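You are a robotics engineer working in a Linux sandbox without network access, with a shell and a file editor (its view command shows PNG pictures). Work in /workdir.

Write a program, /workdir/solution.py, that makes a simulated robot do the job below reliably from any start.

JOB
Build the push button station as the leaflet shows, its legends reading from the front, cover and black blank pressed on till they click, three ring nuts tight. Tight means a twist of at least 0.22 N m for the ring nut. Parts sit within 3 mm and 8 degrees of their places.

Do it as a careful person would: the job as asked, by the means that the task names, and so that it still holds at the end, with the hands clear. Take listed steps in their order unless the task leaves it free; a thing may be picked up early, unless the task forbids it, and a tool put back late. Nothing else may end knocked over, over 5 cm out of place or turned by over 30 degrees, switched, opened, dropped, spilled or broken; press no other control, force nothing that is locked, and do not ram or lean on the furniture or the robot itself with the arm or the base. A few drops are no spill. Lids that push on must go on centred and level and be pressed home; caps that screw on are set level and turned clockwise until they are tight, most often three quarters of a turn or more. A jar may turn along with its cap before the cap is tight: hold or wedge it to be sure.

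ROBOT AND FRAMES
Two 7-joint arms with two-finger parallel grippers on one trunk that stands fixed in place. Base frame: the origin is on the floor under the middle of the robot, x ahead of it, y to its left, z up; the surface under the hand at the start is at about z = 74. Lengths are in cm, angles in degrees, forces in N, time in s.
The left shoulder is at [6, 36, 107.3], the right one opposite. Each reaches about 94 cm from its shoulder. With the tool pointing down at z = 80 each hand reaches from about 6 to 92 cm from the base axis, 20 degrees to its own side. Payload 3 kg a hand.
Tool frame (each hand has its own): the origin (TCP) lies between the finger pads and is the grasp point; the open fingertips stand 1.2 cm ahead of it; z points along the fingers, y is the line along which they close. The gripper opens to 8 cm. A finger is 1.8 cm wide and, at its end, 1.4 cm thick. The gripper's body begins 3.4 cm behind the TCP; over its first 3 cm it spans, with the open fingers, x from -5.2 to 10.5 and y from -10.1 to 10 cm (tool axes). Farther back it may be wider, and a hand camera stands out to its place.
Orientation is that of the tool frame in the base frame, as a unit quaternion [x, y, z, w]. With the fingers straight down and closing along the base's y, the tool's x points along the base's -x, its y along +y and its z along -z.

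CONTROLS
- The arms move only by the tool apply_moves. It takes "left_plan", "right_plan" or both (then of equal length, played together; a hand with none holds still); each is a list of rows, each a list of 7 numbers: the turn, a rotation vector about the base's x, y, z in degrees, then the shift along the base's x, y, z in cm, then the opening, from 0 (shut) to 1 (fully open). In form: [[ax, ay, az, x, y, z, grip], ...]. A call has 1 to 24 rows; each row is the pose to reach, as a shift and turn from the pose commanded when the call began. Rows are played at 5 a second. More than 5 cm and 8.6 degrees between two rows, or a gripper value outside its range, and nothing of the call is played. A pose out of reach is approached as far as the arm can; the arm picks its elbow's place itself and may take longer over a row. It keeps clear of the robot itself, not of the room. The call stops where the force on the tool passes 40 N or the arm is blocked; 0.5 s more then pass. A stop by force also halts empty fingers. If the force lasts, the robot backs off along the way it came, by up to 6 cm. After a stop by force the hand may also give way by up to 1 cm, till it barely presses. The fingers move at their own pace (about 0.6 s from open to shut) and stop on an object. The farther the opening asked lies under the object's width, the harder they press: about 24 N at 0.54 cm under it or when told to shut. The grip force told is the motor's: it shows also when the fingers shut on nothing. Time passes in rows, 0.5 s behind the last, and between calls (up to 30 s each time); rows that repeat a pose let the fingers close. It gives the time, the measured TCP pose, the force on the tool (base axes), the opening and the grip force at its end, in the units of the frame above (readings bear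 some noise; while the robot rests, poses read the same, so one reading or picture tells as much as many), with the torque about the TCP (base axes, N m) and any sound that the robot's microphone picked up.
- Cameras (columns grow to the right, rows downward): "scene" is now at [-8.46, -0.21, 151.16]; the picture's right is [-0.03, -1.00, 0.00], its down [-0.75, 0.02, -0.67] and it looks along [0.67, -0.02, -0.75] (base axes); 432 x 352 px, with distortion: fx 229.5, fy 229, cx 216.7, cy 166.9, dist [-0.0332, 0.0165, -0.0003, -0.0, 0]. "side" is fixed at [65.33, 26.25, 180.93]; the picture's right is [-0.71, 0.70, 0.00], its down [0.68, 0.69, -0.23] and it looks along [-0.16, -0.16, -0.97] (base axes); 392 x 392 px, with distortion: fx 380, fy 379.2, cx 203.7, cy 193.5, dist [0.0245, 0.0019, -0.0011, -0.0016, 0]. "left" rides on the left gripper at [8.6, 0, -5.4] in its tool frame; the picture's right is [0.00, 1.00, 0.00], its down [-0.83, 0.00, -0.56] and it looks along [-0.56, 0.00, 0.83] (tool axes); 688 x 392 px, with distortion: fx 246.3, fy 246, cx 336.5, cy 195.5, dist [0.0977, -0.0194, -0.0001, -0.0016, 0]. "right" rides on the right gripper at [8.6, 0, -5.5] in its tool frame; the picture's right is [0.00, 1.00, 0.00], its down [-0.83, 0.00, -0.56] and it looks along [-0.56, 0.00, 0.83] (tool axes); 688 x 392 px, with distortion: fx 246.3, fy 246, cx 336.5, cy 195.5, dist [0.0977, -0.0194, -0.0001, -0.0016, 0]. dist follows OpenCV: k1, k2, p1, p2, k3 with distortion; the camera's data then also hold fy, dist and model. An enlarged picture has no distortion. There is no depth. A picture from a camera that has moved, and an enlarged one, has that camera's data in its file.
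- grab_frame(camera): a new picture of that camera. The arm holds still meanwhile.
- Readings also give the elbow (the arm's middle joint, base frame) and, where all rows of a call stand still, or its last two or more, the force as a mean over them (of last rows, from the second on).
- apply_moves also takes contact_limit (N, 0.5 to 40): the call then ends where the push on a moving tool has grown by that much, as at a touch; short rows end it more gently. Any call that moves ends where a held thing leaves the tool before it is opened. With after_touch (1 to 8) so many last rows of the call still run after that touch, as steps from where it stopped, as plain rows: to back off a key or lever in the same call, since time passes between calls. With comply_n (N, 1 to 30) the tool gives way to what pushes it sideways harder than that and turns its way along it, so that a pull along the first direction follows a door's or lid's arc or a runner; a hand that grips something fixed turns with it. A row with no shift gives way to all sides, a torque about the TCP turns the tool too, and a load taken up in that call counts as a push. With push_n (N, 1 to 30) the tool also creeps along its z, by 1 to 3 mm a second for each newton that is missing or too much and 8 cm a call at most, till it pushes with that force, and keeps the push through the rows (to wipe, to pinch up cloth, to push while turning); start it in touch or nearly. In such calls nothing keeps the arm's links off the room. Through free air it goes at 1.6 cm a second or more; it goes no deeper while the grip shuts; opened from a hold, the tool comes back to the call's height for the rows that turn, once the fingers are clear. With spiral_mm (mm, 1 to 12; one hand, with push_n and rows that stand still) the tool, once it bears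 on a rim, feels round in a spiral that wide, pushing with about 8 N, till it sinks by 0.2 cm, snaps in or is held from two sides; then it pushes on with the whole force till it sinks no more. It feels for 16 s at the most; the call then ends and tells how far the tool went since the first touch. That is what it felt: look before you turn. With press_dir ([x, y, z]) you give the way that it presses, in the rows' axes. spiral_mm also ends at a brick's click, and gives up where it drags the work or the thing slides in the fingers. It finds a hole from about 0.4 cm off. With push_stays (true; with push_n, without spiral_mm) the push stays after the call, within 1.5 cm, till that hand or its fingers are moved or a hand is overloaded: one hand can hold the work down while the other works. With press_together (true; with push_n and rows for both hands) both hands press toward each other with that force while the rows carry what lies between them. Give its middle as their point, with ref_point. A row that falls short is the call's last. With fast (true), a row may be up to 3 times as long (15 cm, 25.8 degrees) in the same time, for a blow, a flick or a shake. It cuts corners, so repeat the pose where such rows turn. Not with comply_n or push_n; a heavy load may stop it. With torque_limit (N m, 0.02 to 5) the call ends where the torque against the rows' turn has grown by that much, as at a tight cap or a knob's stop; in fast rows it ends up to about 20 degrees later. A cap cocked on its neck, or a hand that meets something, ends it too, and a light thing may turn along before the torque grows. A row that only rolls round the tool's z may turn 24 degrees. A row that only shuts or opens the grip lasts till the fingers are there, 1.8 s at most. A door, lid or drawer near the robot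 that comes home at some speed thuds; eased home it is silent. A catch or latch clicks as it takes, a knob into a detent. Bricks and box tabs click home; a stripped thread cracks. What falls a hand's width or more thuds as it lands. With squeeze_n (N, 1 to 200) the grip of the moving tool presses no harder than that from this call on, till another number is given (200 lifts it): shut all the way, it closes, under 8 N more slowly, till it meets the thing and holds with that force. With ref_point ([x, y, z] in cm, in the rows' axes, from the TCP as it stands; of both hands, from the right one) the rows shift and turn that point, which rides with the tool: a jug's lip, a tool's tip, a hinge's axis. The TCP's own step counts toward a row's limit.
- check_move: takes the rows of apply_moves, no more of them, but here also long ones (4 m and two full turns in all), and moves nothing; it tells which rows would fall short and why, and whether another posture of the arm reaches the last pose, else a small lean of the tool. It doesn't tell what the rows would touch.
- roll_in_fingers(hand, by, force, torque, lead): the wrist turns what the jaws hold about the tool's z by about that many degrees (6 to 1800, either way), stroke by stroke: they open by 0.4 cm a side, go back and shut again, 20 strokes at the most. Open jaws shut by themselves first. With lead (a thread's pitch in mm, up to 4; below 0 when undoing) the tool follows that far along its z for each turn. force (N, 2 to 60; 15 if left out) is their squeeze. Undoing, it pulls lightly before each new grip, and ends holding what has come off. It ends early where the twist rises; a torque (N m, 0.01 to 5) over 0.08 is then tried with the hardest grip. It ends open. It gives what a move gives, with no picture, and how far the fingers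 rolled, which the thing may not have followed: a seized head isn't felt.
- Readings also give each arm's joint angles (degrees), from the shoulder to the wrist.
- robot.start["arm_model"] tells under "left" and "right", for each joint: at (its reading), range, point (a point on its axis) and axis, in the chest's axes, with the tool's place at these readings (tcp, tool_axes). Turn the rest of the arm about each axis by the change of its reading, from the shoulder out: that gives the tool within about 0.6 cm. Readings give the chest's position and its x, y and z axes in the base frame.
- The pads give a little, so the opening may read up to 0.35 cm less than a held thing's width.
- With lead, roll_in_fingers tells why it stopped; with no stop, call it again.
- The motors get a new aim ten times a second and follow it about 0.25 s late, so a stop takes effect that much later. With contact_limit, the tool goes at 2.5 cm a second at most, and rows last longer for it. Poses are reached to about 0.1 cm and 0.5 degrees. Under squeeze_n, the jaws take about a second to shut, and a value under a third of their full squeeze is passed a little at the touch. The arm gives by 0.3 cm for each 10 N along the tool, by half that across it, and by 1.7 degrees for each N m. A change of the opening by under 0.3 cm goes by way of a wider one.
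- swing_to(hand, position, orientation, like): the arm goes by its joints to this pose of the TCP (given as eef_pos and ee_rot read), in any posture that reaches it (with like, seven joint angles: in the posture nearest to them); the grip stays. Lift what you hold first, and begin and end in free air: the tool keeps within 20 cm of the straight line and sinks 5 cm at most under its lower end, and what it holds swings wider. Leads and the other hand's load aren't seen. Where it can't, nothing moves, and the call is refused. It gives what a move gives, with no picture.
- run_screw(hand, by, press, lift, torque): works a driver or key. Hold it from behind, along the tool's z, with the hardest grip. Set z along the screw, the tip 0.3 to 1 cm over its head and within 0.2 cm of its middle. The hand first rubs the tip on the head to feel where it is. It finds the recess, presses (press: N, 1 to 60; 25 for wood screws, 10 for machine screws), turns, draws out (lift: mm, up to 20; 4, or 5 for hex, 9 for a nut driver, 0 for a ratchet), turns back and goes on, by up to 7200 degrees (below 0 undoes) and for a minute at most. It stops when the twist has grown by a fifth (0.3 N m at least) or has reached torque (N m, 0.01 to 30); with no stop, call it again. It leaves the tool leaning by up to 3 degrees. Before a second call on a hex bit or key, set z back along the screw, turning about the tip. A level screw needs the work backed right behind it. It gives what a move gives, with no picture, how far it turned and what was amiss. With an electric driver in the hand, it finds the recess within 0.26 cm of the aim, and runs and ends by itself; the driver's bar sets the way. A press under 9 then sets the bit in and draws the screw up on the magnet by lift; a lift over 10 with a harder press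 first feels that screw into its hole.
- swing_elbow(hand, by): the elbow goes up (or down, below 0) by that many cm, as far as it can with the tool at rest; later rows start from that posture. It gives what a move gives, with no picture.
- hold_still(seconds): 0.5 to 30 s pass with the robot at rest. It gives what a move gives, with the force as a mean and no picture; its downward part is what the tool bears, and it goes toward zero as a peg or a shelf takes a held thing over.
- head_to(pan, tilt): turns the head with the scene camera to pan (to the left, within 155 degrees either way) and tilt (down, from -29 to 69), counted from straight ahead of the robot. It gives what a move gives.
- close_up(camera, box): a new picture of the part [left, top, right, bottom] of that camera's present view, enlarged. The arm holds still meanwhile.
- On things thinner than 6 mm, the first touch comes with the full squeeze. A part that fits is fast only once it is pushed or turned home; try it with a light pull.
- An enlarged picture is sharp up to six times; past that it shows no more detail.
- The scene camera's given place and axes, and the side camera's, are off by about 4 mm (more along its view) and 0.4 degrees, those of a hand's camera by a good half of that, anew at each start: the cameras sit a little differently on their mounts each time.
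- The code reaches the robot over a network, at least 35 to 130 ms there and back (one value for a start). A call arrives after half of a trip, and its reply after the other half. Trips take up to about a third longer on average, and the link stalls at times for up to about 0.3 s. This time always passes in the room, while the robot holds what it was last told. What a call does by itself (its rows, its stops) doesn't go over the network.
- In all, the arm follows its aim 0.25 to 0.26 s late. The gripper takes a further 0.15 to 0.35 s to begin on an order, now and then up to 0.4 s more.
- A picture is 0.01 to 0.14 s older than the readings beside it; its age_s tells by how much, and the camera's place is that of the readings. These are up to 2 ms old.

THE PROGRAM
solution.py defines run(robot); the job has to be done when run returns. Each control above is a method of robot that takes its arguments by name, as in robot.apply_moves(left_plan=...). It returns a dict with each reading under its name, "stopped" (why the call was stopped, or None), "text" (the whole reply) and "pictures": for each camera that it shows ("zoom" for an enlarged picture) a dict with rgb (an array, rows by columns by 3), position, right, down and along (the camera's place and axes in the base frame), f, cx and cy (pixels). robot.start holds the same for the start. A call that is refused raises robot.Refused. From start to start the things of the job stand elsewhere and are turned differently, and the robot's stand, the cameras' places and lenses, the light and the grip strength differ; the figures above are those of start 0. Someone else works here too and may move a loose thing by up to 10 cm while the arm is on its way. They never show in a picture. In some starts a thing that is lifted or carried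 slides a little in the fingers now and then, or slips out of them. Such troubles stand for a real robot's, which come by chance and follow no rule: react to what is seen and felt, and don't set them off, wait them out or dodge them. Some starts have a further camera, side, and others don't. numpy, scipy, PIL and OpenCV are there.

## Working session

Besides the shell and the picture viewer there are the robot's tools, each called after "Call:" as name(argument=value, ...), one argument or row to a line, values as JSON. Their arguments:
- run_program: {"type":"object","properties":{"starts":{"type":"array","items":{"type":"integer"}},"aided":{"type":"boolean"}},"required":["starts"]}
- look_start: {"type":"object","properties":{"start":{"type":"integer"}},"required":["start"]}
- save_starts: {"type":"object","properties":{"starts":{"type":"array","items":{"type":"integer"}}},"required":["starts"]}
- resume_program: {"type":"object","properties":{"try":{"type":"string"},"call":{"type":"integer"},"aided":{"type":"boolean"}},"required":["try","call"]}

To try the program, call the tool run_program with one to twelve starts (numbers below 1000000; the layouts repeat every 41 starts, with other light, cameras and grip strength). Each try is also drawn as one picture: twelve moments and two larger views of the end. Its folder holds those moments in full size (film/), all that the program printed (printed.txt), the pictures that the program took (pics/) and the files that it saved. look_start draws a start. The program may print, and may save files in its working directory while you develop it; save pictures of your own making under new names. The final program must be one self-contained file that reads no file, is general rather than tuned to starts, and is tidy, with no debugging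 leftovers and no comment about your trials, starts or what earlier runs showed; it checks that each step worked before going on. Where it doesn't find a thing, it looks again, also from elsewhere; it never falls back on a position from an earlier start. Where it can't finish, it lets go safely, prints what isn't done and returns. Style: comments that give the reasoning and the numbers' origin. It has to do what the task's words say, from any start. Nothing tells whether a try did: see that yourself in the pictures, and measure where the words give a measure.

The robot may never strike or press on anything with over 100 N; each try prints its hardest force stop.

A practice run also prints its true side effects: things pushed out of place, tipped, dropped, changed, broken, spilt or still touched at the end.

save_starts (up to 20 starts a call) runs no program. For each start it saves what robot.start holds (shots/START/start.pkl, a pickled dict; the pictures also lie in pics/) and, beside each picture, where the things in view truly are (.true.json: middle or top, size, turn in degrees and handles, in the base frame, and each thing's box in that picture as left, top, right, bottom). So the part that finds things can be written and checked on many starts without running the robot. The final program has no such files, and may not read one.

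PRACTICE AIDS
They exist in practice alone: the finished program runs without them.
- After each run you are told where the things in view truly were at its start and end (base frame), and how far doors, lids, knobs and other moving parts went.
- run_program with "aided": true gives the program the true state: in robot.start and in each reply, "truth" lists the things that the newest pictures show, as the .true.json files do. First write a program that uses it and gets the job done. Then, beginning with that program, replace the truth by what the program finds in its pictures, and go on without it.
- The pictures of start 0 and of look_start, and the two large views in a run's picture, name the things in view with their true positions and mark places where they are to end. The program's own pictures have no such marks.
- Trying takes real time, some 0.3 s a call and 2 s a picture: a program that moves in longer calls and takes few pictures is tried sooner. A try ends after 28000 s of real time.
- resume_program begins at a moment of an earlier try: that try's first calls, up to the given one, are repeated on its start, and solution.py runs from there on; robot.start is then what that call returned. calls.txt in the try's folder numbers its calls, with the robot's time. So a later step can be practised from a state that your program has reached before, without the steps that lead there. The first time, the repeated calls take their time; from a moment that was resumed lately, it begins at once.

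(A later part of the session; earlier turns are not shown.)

```bash
cd /workdir; cat src/a_head.py src/b_geom.py src/c_parts.py
```

```text
"""Builds the push button station: operators, cover, legend plates, ring nuts, blank.

Every part is described as a few prisms. The same description serves to find
the part by its colours, to measure its pose by its edges (on the bench and in
the fingers) and to keep the hand clear of it. Lengths are in cm, angles in
degrees, forces in N, torques in N m; a pose is a 4 x 4 matrix.
"""
from collections import Counter, namedtuple
from contextlib import suppress
from functools import cached_property, lru_cache

import cv2
import numpy as np
from scipy import ndimage, spatial
from scipy.spatial.transform import Rotation


# ---------------------------------------------------------------- poses

def pose(place=(0, 0, 0), turn=(0, 0, 0)):
    """Pose from a place and a rotation vector; both may be stacks."""
    place, turn = np.asarray(place, float), np.asarray(turn, float)
    T = np.tile(np.eye(4), np.broadcast_shapes(place.shape, turn.shape)[:-1] + (1, 1))
    T[..., :3, :3] = Rotation.from_rotvec(turn.reshape(-1, 3), degrees=True).as_matrix().reshape(*turn.shape, 3)
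    T[..., :3, 3] = place
    return T


def spin(angle):
    return pose(turn=np.multiply.outer(angle, (0, 0, 1)))


def at(T, place):
    """The same orientation at another place."""
    T = T.copy()
    T[..., :3, 3] = place
    return T


def raised(T, by):
    return pose((0, 0, by)) @ T


def nudged(T, x):
    """T shifted by x[:3] and turned about its own origin by x[3:6], in the outer axes."""
    x = np.asarray(x, float)
    return at(pose(turn=x[..., 3:6]) @ T, T[..., :3, 3] + x[..., :3])


def apply(T, points):
    points = np.asarray(points, float)
    shift = T[..., :3, 3] if T.ndim == 2 else T[..., None, :3, 3]
    return points @ np.swapaxes(T[..., :3, :3], -1, -2) + shift


def turn_between(A, B):
    return Rotation.from_matrix(B[:3, :3] @ A[:3, :3].T).as_rotvec(degrees=True)


def gap(A, B):
    """Distance and angle between two poses."""
    return norm(A[:3, 3] - B[:3, 3]), norm(turn_between(A, B))


def tilt(T):
    """Angle between a part's z and the vertical."""
    return np.degrees(np.arccos(np.clip(T[..., 2, 2], -1, 1)))


def heading(T):
    return np.degrees(np.arctan2(T[..., 1, 0], T[..., 0, 0]))


def wrapped(angle):
    return (angle + 180) % 360 - 180


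def upright(T):
    """T turned about its origin, by the shortest way, till its z points up."""
    return nudged(T, (0, 0, 0, *unit(np.cross(T[:3, 2], (0, 0, 1))) * tilt(T)))


def unit(v):
    return v / np.maximum(norm(v, axis=-1, keepdims=True), 1e-9)


norm, inv = np.linalg.norm, np.linalg.inv
DOWN = pose(turn=(0, 180, 0))       # fingers down, closing along y, camera on the robot's side


# ---------------------------------------------------------------- shapes

def polygon(across, sides=32):
    """Regular outline, `across` wide over its flats; 32 sides stand for a circle."""
    angle = (np.arange(sides) + 0.5) * 2 * np.pi / sides
    return np.c_[np.cos(angle), np.sin(angle)] * across / 2 / np.cos(np.pi / sides)


def rectangle(deep, wide, radius=0.0):
    corners = np.array([(1, 1), (-1, 1), (-1, -1), (1, -1)]) * (deep / 2 - radius, wide / 2 - radius)
    if not radius:
        return corners
    angle = np.radians(90 * np.arange(4)[:, None] + np.linspace(0, 90, 4))
    return (corners[:, None] + radius * np.stack([np.cos(angle), np.sin(angle)], -1)).reshape(-1, 2)


class Prism:
    """A convex outline (anticlockwise) drawn up from z0 to z1, less the prisms in `cuts`."""

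    def __init__(self, outline, z0, z1, paint=None, cuts=(), rims=(True, True)):
        self.outline, self.z0, self.z1 = outline, z0, z1
        self.paint, self.cuts, self.rims = paint, cuts, rims
        self.sides = np.roll(outline, -1, 0) - outline
        self.outward = np.c_[unit(self.sides)[:, ::-1] * (1, -1), np.zeros(len(outline))]
        self.normals = np.r_[self.outward, [(0, 0, 1), (0, 0, -1)]]
        self.offsets = np.r_[(self.outward[:, :2] * outline).sum(1), z1, -z0]

    def shifted(self, by):
        return Prism(self.outline + by[:2], self.z0 + by[2], self.z1 + by[2], self.paint,
                     [cut.shifted(by) for cut in self.cuts], self.rims)

    def distance(self, points):
        """Signed distance, a little too short off the corners."""
        d = (points @ self.normals.T - self.offsets).max(-1)
        for cut in self.cuts:
            d = np.maximum(d, -cut.distance(points) + 1e-3)
        return d

    def span(self, origins, rays):
        rate = rays @ self.normals.T + 1e-12
        t = (self.offsets - origins @ self.normals.T) / rate
        return np.where(rate < 0, t, 0).max(1), np.where(rate > 0, t, 1e9).min(1)

    def blocks(self, origins, rays):
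        enter, leave = self.span(origins, rays)
        blocked = (leave - enter > 0.02) & (leave > 0.06)
        for cut in self.cuts:
            first, last = cut.span(origins, rays)
            blocked &= ~((first < enter + 0.03) & (last > leave - 0.03))
        return blocked

    def around(self, step):
        """Points along the outline, and the side that each lies on."""
        counts = np.maximum(1, np.round(norm(self.sides, axis=1) / step)).astype(int)
        side = np.repeat(np.arange(len(counts)), counts)
        share = np.concatenate([(np.arange(n) + 0.5) / n for n in counts])
        return self.outline[side] + share[:, None] * self.sides[side], side, counts

    def edges(self, step):
        """Rows of point, direction and, for a smooth side, the normals that meet there."""
        rows = []
        xy, side, _ = self.around(step)
        for z, seen in zip((self.z0, self.z1), self.rims):
            if seen:
                rows.append(np.c_[xy, np.full(len(xy), z), unit(self.sides)[side], np.zeros((len(xy), 7))])
        before = np.roll(self.outward, 1, 0)
        smooth = ((before * self.outward).sum(1) > 0.8)[:, None]
        for z in np.arange(self.z0 + step / 2, self.z1 - step / 4, step) if all(self.rims) else ():
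            rows.append(np.c_[self.outline, np.tile((z, 0, 0, 1), (len(before), 1)),
                              before * smooth, self.outward * smooth])
        return np.concatenate([np.zeros((0, 12))] + rows + [cut.edges(step) for cut in self.cuts])

    def skin(self, step):
        """Rows of point, normal and area that cover the surface."""
        xy, side, counts = self.around(step)
        levels = max(1, round((self.z1 - self.z0) / step))
        height = (self.z1 - self.z0) / levels
        area = (norm(self.sides, axis=1) / counts)[side] * height
        every = max(1, int(step * height / area.mean()))
        rows = [np.c_[xy, np.full(len(xy), self.z0 + (k + 0.5) * height), self.outward[side], area * every][::every]
                for k in range(levels)]
        low, size = self.outline.min(0), np.ptp(self.outline, axis=0)
        n = np.maximum(1, np.round(size / step * (1.5 if self.cuts else 1))).astype(int)
        grid = low + (np.indices(n).reshape(2, -1).T + 0.5) * size / n
        for z, up in ((self.z1, 1), (self.z0, -1)):
            face = np.c_[grid, np.tile((z, 0, 0, up, np.prod(size / n)), (len(grid), 1))]
            rows.append(face[self.distance(face[:, :3] - (0, 0, 0.01 * up)) < 0])
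        return np.concatenate(rows)


class Shape:
    """A part made of prisms. Its origin is the middle of its foot, x points to the back."""

    def __init__(self, kind, prisms, edge_step=0.2, skin_step=0.7):
        self.kind, self.prisms = kind, prisms
        self.edges = np.concatenate([p.edges(edge_step) for p in prisms])
        skins = [p.skin(skin_step) for p in prisms]
        self.skin = np.concatenate(skins)
        self.paint = np.repeat([p.paint for p in prisms], [len(s) for s in skins])
        self.corners = np.concatenate([np.c_[p.outline, np.full(len(p.outline), z)]
                                       for p in prisms for z in (p.z0, p.z1)])
        self.points = np.r_[self.skin[:, :3], self.edges[::len(self.edges) // 200 + 1, :3]]
        self.middle = (self.corners.min(0) + self.corners.max(0)) / 2
        self.radius = norm(self.corners - self.middle, axis=1).max()

    def distance(self, points):
        return np.min([p.distance(points) for p in self.prisms], axis=0)

    def lowest(self, T):
        return (T[..., 2, :3] @ self.corners.T).min(-1) + T[..., 2, 3]

    @cached_property
    def fine_skin(self):
        skin = np.concatenate([p.skin(0.25) for p in self.prisms])
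        return skin[self.distance(skin[:, :3]) > -0.01]

    @cached_property
    def over(self):
        """Turns the shape upside down where it is."""
        return pose(self.middle, (180, 0, 0)) @ pose(-self.middle)

    def hides(self, points, rays):
        along = np.maximum(((self.middle - points) * rays).sum(1), 0)
        hidden = norm(points + along[:, None] * rays - self.middle, axis=1) < self.radius
        hidden[hidden] = np.any([p.blocks(points[hidden], rays[hidden]) for p in self.prisms], axis=0)
        return hidden


# ---------------------------------------------------------------- the kit
# Sizes were measured in close pictures of the parts and with the fingers.

TABLE, BOARD = 74.0, 74.9                       # heights of the table and of the kit board on it
RAILS = {'cover': 0.8, 'plate': 0.9}            # heights of the rails that these lie on
COLOURS = ('white', 'green', 'red')             # the leaflet's order, from the gland end
HOLES = [(-0.4, y) for y in (9.78, 3.26, -3.26, -9.78)]     # the last is the blank's
TOP, FOOT = (False, True), (True, False)        # which rim of a prism shows as an edge


def operator_shape(colour):
    """Contact block, coloured band, flange, threaded barrel, bezel and cap."""
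    return Shape('operator', [
        Prism(rectangle(3.52, 3.52), 0, 2.1, 'black'), Prism(rectangle(3.38, 3.38, 0.3), 2.1, 3.21, colour),
        Prism(rectangle(3.77, 3.77, 0.3), 3.21, 3.64, 'metal'), Prism(polygon(2.98), 3.64, 5.82, 'metal'),
        Prism(polygon(2.83), 5.82, 6.04, 'metal', rims=TOP), Prism(polygon(2.4), 6.04, 6.64, colour),
        Prism(polygon(2.2), 6.64, 6.8, colour, rims=TOP)])


def plate_shape(colour):
    """The hole lies toward the front, the legend behind it."""
    hole = Prism(polygon(3.12) + (-0.6, 0), 0, 0.28)
    return Shape('plate', [Prism(rectangle(5.11, 4.4, 0.3), 0, 0.28, colour, [hole])], skin_step=0.5)


# The tub, its cable gland, its fixing lugs and a socket for each operator.
BOX = Shape('box', [Prism(rectangle(5.54, 26.98), -0.05, 3.8, 'blue', [Prism(rectangle(5.08, 26.3), 0.64, 3.8)]),
                    Prism(rectangle(2.2, 1.9) + (0, 14.45), 0.9, 3.1, 'gold', rims=(False, False))]
            + [Prism(rectangle(7.2, 1.8) + (0, y), 0, 0.35, 'blue', rims=(False, False)) for y in (10, -10)]
            + [Prism(rectangle(4.26, 4.26) + hole, 0.64, 1.71, 'blue',
                     [Prism(rectangle(3.78, 3.78) + hole, 0.64, 1.71, rims=FOOT)]) for hole in HOLES[:3]], 0.4, 1.2)
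COVER = Shape('cover', [Prism(rectangle(5.59, 27), 0.49, 1.45, 'white',
                              [Prism(polygon(3.12) + hole, 0.49, 1.45, rims=TOP) for hole in HOLES])], 0.4, 1.0)
NUT = Shape('nut', [Prism(polygon(3.8, 8), 0, 0.88, 'mirror', [Prism(polygon(3.1), 0, 0.88, rims=FOOT)]),
                    Prism(polygon(3.61, 8), 0.88, 1, 'mirror', [Prism(polygon(3.1), 0.88, 1, rims=TOP)], TOP)],
            0.15, 0.4)
BLANK = Shape('blank', [Prism(polygon(2.98), 0, 0.72, 'black'), Prism(polygon(3.8), 0.72, 1.52, 'black'),
                        Prism(polygon(3.5), 1.52, 1.72, 'black', rims=TOP)])
LEAFLET = Shape('leaflet', [Prism(rectangle(29.7, 42), 0, 0.1, 'print')], 0.8, 1.5)

# The parts in the leaflet's order: name, shape and seat in the box's frame.
STATIONS = list(zip(COLOURS, HOLES))
STEPS = ([(c + ' operator', operator_shape(c), (x, y, 0.62)) for c, (x, y) in STATIONS]
         + [('cover', COVER, (0, 0, 3.4))]
         + [(c + ' plate', plate_shape(c), (x + 0.6, y, 4.87)) for c, (x, y) in STATIONS]
         + [(c + ' nut', NUT, (x, y, 5.15)) for c, (x, y) in STATIONS]
         + [('blank', BLANK, (*HOLES[3], 4.13))])
SHAPES = {'leaflet': LEAFLET, 'box': BOX, **{name: shape for name, shape, _ in STEPS}}
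SEATS = {name: pose(seat) for name, _, seat in STEPS}

# turns: in how many ways it fits its seat. slant: the most that the fingers may lean there. Heights
# over the seat: hover, where the camera sees past the part; entry, where the close fit begins;
# stop, how far it goes down in the fingers. tilts: let go at these, it still falls onto its foot.
Handling = namedtuple('Handling', 'turns slant hover entry stop tilts')
HANDLING = {'operator': Handling(4, 30, 6.0, 1.1, 0.0, (10,)), 'cover': Handling(1, 0, 7.0, 2.3, 0.0, (20, 45)),
            'plate': Handling(1, 20, 5.5, 1.8, 0.45, (25, 50)), 'nut': Handling(8, 0, 5.3, 1.5, 0.45, (20, 45)),
            'blank': Handling(12, 0, 4.0, 0.75, 0.0, (15, 30))}

# Ways to hold a part: turns, slants, width, and the height of the fingertips' lowest corner. That
# stays over an operator's flange and over the underside of cover, nut and blank's head. It reaches
# past a plate, unless that lies flat on the bench. A slant gains reach, keeps the gripper's body
# off a tall neighbour, and stands a lying operator up.
HOLDS = {'operator': [(range(0, 360, 30), (15, 30, 45, 55, 70, 90, 115), 2.98, 3.89)],
         'cover': [((90, 270), (), 5.59, 0.6)],
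         'plate': [((0, 180), (20, 35), 4.4, -0.45), ((0, 180), (20, 35), 4.4, 0.04), ((90, 270), (20, 35), 5.11, 0.04)],
         'nut': [(range(0, 360, 45), (20, 35), 3.8, 0.18)],
         'blank': [(range(0, 360, 30), (20, 35), 3.8, 0.9)]}


Holds = namedtuple('Holds', 'poses widths prices')      # tool poses in the part's frame


def grasps(shape):
    """The ways to hold a part that leave its pose in the fingers well defined."""
    turn, slant, width, tips, rank = np.array([(turn, slant, width, tips, rank)
                                               for rank, (turns, slants, width, tips) in enumerate(HOLDS[shape.kind])
                                               for turn in turns for slant in (0, *slants, *np.negative(slants))]).T
    height = tips + 1.2 * np.maximum(np.cos(np.radians(slant)), 0) + 0.9 * abs(np.sin(np.radians(slant)))
    price = abs(slant) / 15 + 5 * rank + 0.5 * (turn % 90 > 0) * (shape.kind == 'operator')
    return Holds(spin(turn) @ pose(np.outer(height, (0, 0, 1)), np.outer(slant, (0, 1, 0))) @ DOWN, width, price)


@lru_cache(None)
def pinches(shape):
    """Holds from any side, off the middle and shallow: good enough to move a part that lies badly."""
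    turns = sorted({turn for turns, *_ in HOLDS[shape.kind] for turn in turns})
    axes = np.r_[spin(turns), pose(turn=[(90, 0, 0), (-90, 0, 0)])]
    found = []
    for R in (axes[:, None] @ pose(turn=np.outer(range(0, 360, 15), (0, 1, 0)))).reshape(-1, 4, 4):
        local = (shape.fine_skin[:, :3] - shape.middle) @ R[:3, :3]
        facing = shape.fine_skin[:, 3:6] @ R[:3, 1]
        for x in np.linspace(-0.7, 0.7, 5) * abs(local[:, 0]).max():
            strip = abs(local[:, 0] - x) < 0.9
            (_, y, z), normal = local[strip].T, facing[strip]
            for tips in np.r_[z.max() + 0.45, np.arange(z.max() - 0.04, z.min() + 0.3, -0.45)]:
                pad = (z < tips - 0.05) & (z > tips - 2.1)
                if not pad.any() or np.ptp(y[z < tips]) > min(np.ptp(y[pad]) + 0.2, 6.5) or z.min() < tips - 4.4:
                    continue
                # Both pads have to meet a face that is square to them, and opposite each other.
                faces = [pad & (side * y > (side * y[pad]).max() - 0.06) & (side * normal > 0.95) for side in (1, -1)]
                if all(face.any() for face in faces):
                    a, b = (local[strip][face][:, ::2].mean(0) for face in faces)
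                    if norm(a - b) < 0.4:
                        tool = pose(shape.middle) @ R @ pose((x, (y[pad].max() + y[pad].min()) / 2, tips - 1.2))
                        bite = tips - z[faces[0]].min()
                        found.append((tool, np.ptp(y[pad]), 5 * norm(a) / shape.radius + 6 * max(0.7 - bite, 0)
                                      + 3 * abs(a[0] - x) + 3 * max(tips - z[faces[0]].max() - 1, 0)))
    return Holds(*map(np.array, zip(*found)))


@lru_cache(None)
def station_shape(built):
    """The box with the named parts in their seats."""
    prisms = [prism.shifted(SEATS[name][:3, 3]) for name in built for prism in SHAPES[name].prisms]
    return Shape('box', BOX.prisms + prisms, 0.4, 1.2) if built else BOX


@lru_cache(None)
def fingers(opening):
    """The two fingers in the tool frame: 1.8 wide, 1.4 thick at the end, stouter behind it."""
    return Shape('hand', [Prism(rectangle(wide, thick) + (0, side * (opening / 2 + inset + thick / 2)), z0, z1)
                          for side in (1, -1)
                          for wide, thick, inset, z0, z1 in ((1.8, 1.4, 0, -0.9, 1.2), (2, 2.2, 0.2, -3.4, -0.9))], 2, 2)


# The gripper's body, its camera on a bracket and the wrist, in the tool frame, from pictures of them.
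HAND = Shape('hand', [Prism(rectangle(5, 20.6, 1), -6, -3.4), Prism(rectangle(6.6, 20.6, 1.5), -11, -6),
                      Prism(rectangle(4.4, 3.6) + (8.7, 0), -9, -4.2), Prism(rectangle(5, 2) + (5.5, 0), -11, -7),
                      Prism(rectangle(11, 20.6, 4), -15, -11), Prism(polygon(16, 12), -28, -15)], 3, 3)
```

```bash
cd /workdir; cat src/d_vision.py
```

```text
# ---------------------------------------------------------------- pictures

PLAN = np.stack(np.meshgrid(np.arange(16, 100, 0.5), np.arange(-72, 56, 0.5), indexing='ij'), -1)     # the bench from above
PRINT = 0.25        # contrast of lettering, in the root of the grey value


def plan_cells(points):
    cells = np.clip((points[..., :2] - PLAN[0, 0]) * 2 + 0.5, 0, np.array(PLAN.shape[:2]) - 1).astype(int)
    return cells[..., 0], cells[..., 1]


def on_plan(image, points):
    """The values of a map laid out like PLAN at these points."""
    return image[plan_cells(points)]


class View:
    """An enlarged (hence undistorted) picture and the pose of the camera that took it."""

    def __init__(self, picture, correction=np.eye(4)):
        self.rgb, self.f = np.asarray(picture['rgb']), picture['f']
        self.centre = np.array([picture['cx'], picture['cy']])
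        self.given = camera_pose(picture)
        self.camera = self.given @ correction
        # The root evens out the contrast of edges in shadow and in light.
        self.tone = cv2.GaussianBlur(np.sqrt(self.rgb.astype(np.float32)), (0, 0), 0.8)
        self.blockers = []          # (shape, pose) of what may stand in the way

    def pixels(self, local):
        return self.centre + self.f * local[..., :2] / np.maximum(local[..., 2:], 1e-3)

    def project(self, points):
        return self.pixels(apply(inv(self.camera), points))

    def inside(self, uv, margin=0):
        return ((uv >= margin) & (uv <= np.array(self.rgb.shape[1::-1]) - 1 - margin)).all(-1)

    def on_level(self, uv, z):
        """Where the rays through these pixels meet the height z."""
        uv = np.asarray(uv, float)
        rays = np.concatenate([(uv - self.centre) / self.f, np.ones(uv.shape[:-1] + (1,))], -1) @ self.camera[:3, :3].T
        return self.camera[:3, 3] + rays * (z - self.camera[2, 3]) / np.minimum(rays[..., 2:], -1e-3)

    def plan(self, image, z):
        """A map of this picture as seen from above, were all that it shows at the height z."""
        uv = self.project(np.dstack([PLAN, np.full(PLAN.shape[:2], z)]))
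        return sample(image, uv) * self.inside(uv)

    def outlines(self, things):
        """The paint and the pixels of each prism of these (shape, pose), from the lowest up."""
        solids = [(prism.paint, apply(T, [(*xy, z) for xy in prism.outline for z in (prism.z0, prism.z1)]))
                  for shape, T in things for prism in shape.prisms]
        for paint, corners in sorted(solids, key=lambda solid: solid[1][:, 2].max()):
            local, mask = apply(inv(self.camera), corners), np.zeros(self.rgb.shape[:2], np.uint8)
            if local[:, 2].min() > 1:
                yield paint, cv2.fillConvexPoly(mask, cv2.convexHull(np.round(self.pixels(local)).astype(np.int32)), 1) > 0

    def covered(self, things):
        """The pixels that these (shape, pose) take up."""
        mask = np.zeros(self.rgb.shape[:2], np.uint8)
        for _, pixels in self.outlines(things):
            mask |= pixels
        return cv2.dilate(mask, np.ones((3, 3))) > 0

    def hidden(self, points):
        rays = unit(self.camera[:3, 3] - points)
        hidden = np.zeros(len(points), bool)
        for shape, T in self.blockers:
            hidden |= shape.hides(apply(inv(T), points), rays @ T[:3, :3])
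        return hidden

    @cached_property
    def paints(self):
        return paint_maps(self)

    @cached_property
    def bench(self):
        """1 within the outline of the table top."""
        grid = np.moveaxis(np.indices(self.rgb.shape[:2])[::-1], 0, -1)
        ground = (self.paints['ground'] > 0.5) & in_bounds(self.on_level(grid, TABLE))
        ground = cv2.morphologyEx(ground.astype(np.uint8), cv2.MORPH_OPEN, np.ones((7, 7)))
        labels, _ = ndimage.label(ground)
        sizes = np.bincount(labels.ravel(), ground.ravel())
        mask = np.zeros(ground.shape, np.float32)
        if ground.any():
            cv2.fillConvexPoly(mask, cv2.convexHull(grid[(sizes > 0.05 * sizes.max())[labels]].astype(np.int32)), 1)
        return mask


def in_bounds(points):
    """Whether points lie on the part of the bench that the arms can work on."""
    return ((points[..., :2] > (20, -68)) & (points[..., :2] < (92, 52))).all(-1)


def camera_pose(picture):
    T = pose(picture['position'])
    T[:3, :3] = Rotation.from_matrix(np.c_[picture['right'], picture['down'], picture['along']]).as_matrix()
    return T


def sample(image, uv):
    uv = uv.astype(np.float32)
    return cv2.remap(image, uv[..., 0], uv[..., 1], cv2.INTER_LINEAR, borderMode=cv2.BORDER_REPLICATE)


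def paint_maps(view):
    """For each paint, how much each pixel looks like it (0 to 1).

    Hue is log(R/G), log(B/G). Hue and brightness are counted from those of the
    kit board, found anew in each picture, so cast and exposure drop out.
    """
    logs = np.log(cv2.GaussianBlur(view.rgb.astype(np.float32), (0, 0), 0.7) + 6)
    hue, light = logs[..., ::2] - logs[..., 1:2], logs.mean(-1)
    grid = np.moveaxis(np.indices(light.shape)[::-1, ::4, ::4], 0, -1)
    usable = in_bounds(view.on_level(grid, TABLE)) & ((view.rgb.max(-1) < 248) & (light > 4))[::4, ::4]
    hues, lights = hue[::4, ::4][usable], light[::4, ::4][usable]
    # Board and table vote for the board's hue; casts stay within about 0.06 of the usual one.
    votes = np.r_[hues, hues - (0.30, -0.14)] - (-0.18, -0.135)
    bins = np.arange(-0.2, 0.21, 0.01)
    middles = np.stack(np.meshgrid(bins[1:] - 0.005, bins[1:] - 0.005, indexing='ij'), -1)
    tally = ndimage.gaussian_filter(np.histogram2d(*votes.T, (bins, bins))[0], 2) + 1e-6
    best = middles.reshape(-1, 2)[(tally * np.exp(-(middles ** 2).sum(-1) / 2 / 0.06 ** 2)).argmax()]
    voters = np.r_[lights, lights - 0.12][norm(votes - best, axis=1) < 0.05]
    r, b = np.moveaxis(hue - best - (-0.18, -0.135), -1, 0)
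    light = light - (np.median(voters) if len(voters) else 5.0)
    # A nut mirrors the board, and shows only as darker or lighter than the 7 cm around it.
    window = min(int(view.f * 3.5 / (1.3 * (view.camera[2, 3] - TABLE))), 120) * 2 + 1
    around = cv2.medianBlur(np.clip(light * 60 + 150, 0, 255).astype(np.uint8), window) / 60 - 2.5

    def above(x, limit, soft):
        return np.clip((x - limit) / soft + 0.5, 0, 1).astype(np.float32)

    def near(hue_r, hue_b, reach):
        return above(-np.hypot(r - hue_r, b - hue_b), -reach, 0.06)

    grey, black = near(0.17, 0.09, 0.125), above(-light, 0.75, 0.3)
    maps = {'board': near(0, 0, 0.075) * (1 - black), 'wood': near(0.32, -0.16, 0.12) * (1 - black),
            'red': above(r, 0.55, 0.2) * above(b, -0.2, 0.15), 'green': above(-r - b, 0.27, 0.15),
            'gold': cv2.dilate(above(-b, 0.36, 0.15) * above(r, 0.1, 0.1), np.ones((5, 5))),
            'blue': above(b - r, 0.09, 0.08) * above(b, 0.04, 0.06) * above(-light, 0.0, 0.3),
            'white': grey * above(light, -0.3, 0.4), 'black': black * near(0.3, -0.05, 0.38),
            'metal': near(0.13, 0.06, 0.105) * above(light, -1.2, 0.4)}
    shaded = above(abs(around - light), 0.15, 0.15)
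    maps['ground'] = np.maximum(maps['board'], maps['wood'])
    maps['mirror'] = np.maximum(shaded * near(0.1, 0, 0.22) * above(light, -1.3, 0.3), maps['metal'])
    maps['print'] = 1 - maps['ground']
    maps['bare'] = maps['ground'] * (1 - shaded)
    return maps


# ---------------------------------------------------------------- measuring by edges

def visible_edges(shape, T, view):
    """The edge points of the shape at T that the view can show, and their directions."""
    eye = apply(inv(T), view.camera[:3, 3])
    rays = unit(eye - shape.edges[:, :3])
    # A smooth side shows an edge only where it turns away from the eye.
    rows = shape.edges[(rays * shape.edges[:, 6:9]).sum(1) * (rays * shape.edges[:, 9:]).sum(1) <= 0]
    rows = rows[view.inside(view.project(apply(T, rows[:, :3])), 4)]
    rows = rows[~shape.hides(rows[:, :3], unit(eye - rows[:, :3]))]
    return rows[~view.hidden(apply(T, rows[:, :3])), :6]


def edge_peaks(view, uv, across, reach):
    """Edges met on a line across each point: their offsets (px) and strengths (0 to 1)."""
    steps = np.arange(-reach - 2, reach + 3)
    line = uv[:, None] + steps[:, None] * across[:, None]
    along = across[:, None, ::-1] * (1, -1)
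    profile = sum(sample(view.tone, line + k * along) for k in (-2, 0, 2)) / 3
    slope = norm(profile[:, 2:] - profile[:, :-2], axis=-1) * view.inside(line[:, 1:-1], 2)
    left, mid, right = slope[:, :-2], slope[:, 1:-1], slope[:, 2:]
    offsets = steps[2:-2] + np.clip((right - left) / np.maximum(2 * (2 * mid - left - right), 1e-6), -0.5, 0.5)
    return offsets, ((mid > left) & (mid >= right)) * mid ** 2 / (mid ** 2 + 0.6 ** 2)


def align(shape, views, places, spread, rounds=((150, 1.0), (30, 0.3), (1, 0.1))):
    """Lays the shape's edges on those in the views; gives the best x and the share of edges met.

    places(x, view) gives the poses of the shape and of the camera; x is 0 with
    standard deviations `spread` beforehand. An edge easily settles on its
    neighbour, so each round descends from many starts and keeps the best.
    """
    rng = np.random.default_rng(0)
    spread = np.asarray(spread, float)
    free = np.eye(len(spread)) * spread
    best, quality = np.zeros(len(spread)), 0.0      # in units of the spread

    def seen(u, view, points):
        T, camera = places(u * spread, view)
        return view.pixels(apply(inv(camera) @ T, points))

    for starts, scatter in rounds:
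        lines = []
        for view in views:
            rows = visible_edges(shape, places(best * spread, view)[0], view)
            rows = rows[rng.permutation(len(rows))[:500]]
            uv = seen(best, view, rows[:, :3])
            across = unit(seen(best, view, rows[:, :3] + 0.01 * rows[:, 3:]) - uv)[:, ::-1] * (1, -1)
            rates = np.stack([((seen(best + 0.01 * e, view, rows[:, :3]) - uv) * across).sum(1) * 100
                              for e in np.eye(len(free))], 1)
            if len(rows):
                lines.append((view, uv, across, rates))
        if sum(len(line[1]) for line in lines) < 25:
            return best * spread, 0.0
        J = np.concatenate([line[3] for line in lines])
        reach = int(np.clip(2.5 * scatter * np.median(norm(J, axis=1)) + 4, 6, 70))
        offsets, strengths = map(np.concatenate, zip(*[edge_peaks(*line[:3], reach) for line in lines]))
        row = np.arange(len(J))
        squares = (J[:, :, None] * J[:, None]).reshape(len(J), -1)
        trust = 150 * len(lines) / len(J)           # neighbouring points don't err independently
        step = rng.normal(size=(starts, len(free))) * scatter
        step[0] = 0
        for width in np.geomspace(max(reach / 7, 1.5), 1.0, 4):
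            # For each offset, the edge that pulls hardest on a point there.
            pull, target = np.zeros_like(strengths), np.zeros_like(offsets)
            for k in range(-int(2.5 * width), int(2.5 * width) + 1):
                this = np.roll(strengths, k, 1) * np.exp(-k * k / 2 / width ** 2)
                target, pull = np.where(this > pull, np.roll(offsets, k, 1), target), np.maximum(this, pull)
            for _ in range(4):
                moved = step @ J.T
                column = np.clip(np.round(moved).astype(int) + reach, 0, 2 * reach)
                aim = target[row, column]
                weight = strengths[row, np.clip(np.round(aim).astype(int) + reach, 0, 2 * reach)]
                weight = weight * (pull[row, column] > 0) * np.exp(-(aim - moved) ** 2 / 2 / width ** 2)
                merit = trust * weight.sum(1) - 0.5 * ((best + step) ** 2).sum(1)
                H = (weight @ squares).reshape(starts, len(free), -1) * trust / width ** 2 + np.eye(len(free))
                step = np.linalg.solve(H, ((weight * aim) @ J * trust / width ** 2 - best)[..., None])[..., 0]
        winner = merit.argmax()
        best, quality = best + step[winner], weight[winner].mean()
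    return best * spread, quality


def measure(shape, T, views, spread, axes=np.eye(4)):
    """The shape's pose near T, free by `spread` (3 shifts, 3 turns) in the given axes."""
    start = inv(axes) @ T @ pose(shape.middle)

    def moved(x):
        return axes @ nudged(start, x) @ pose(-shape.middle)

    x, quality = align(shape, views, lambda x, view: (moved(x), view.camera), spread)
    return moved(x), quality


def by_legend(shape, T, views):
    """A plate has the same edges either way up; turns T over if the print says so."""
    zone = apply(T, np.mgrid[1.3:2.3:0.04, -1.7:1.7:0.04, 0.14:0.2].reshape(3, -1).T)
    votes = 0
    for view in views:
        uv, eye = view.project(zone), view.camera[:3, 3] - zone.mean(0)
        shown, facing = view.inside(uv) & ~view.hidden(zone), unit(eye) @ T[:3, 2]
        tone = view.tone.mean(-1)
        detail = sample(tone - cv2.GaussianBlur(tone, (0, 0), 0.2 * view.f / norm(eye)), uv[None])[0]
        if shown.mean() > 0.3:
            votes += shown.mean() * facing ** 3 * view.f / norm(eye) * np.clip(np.percentile(abs(detail[shown]), 70) - PRINT, -PRINT, PRINT)
    return T if votes >= 0 else T @ shape.over


def stitched(wide, tiles):
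    """One sharp picture from enlargements taken from the same place; `wide` fills the gaps."""
    f = 680.0
    height, width = np.array(wide['rgb'].shape[:2]) * f / wide['f']
    out = dict(wide, f=f, cx=wide['cx'] * f / wide['f'], cy=wide['cy'] * f / wide['f'])
    rays = (np.moveaxis(np.indices((int(height), int(width)), np.float32)[::-1], 0, -1) - (out['cx'], out['cy'])) / f
    total, weights = 0, 0
    for picture in [wide] + tiles:
        uv = rays * picture['f'] + (picture['cx'], picture['cy'])
        margin = np.minimum(uv, np.array(picture['rgb'].shape[1::-1]) - 1 - uv).min(-1)
        weight = 0.01 if picture is wide else np.clip(margin, 0, 15)[..., None]
        total, weights = total + weight * sample(picture['rgb'], uv), weights + weight
    return dict(out, rgb=(total / weights).astype(np.uint8))
```

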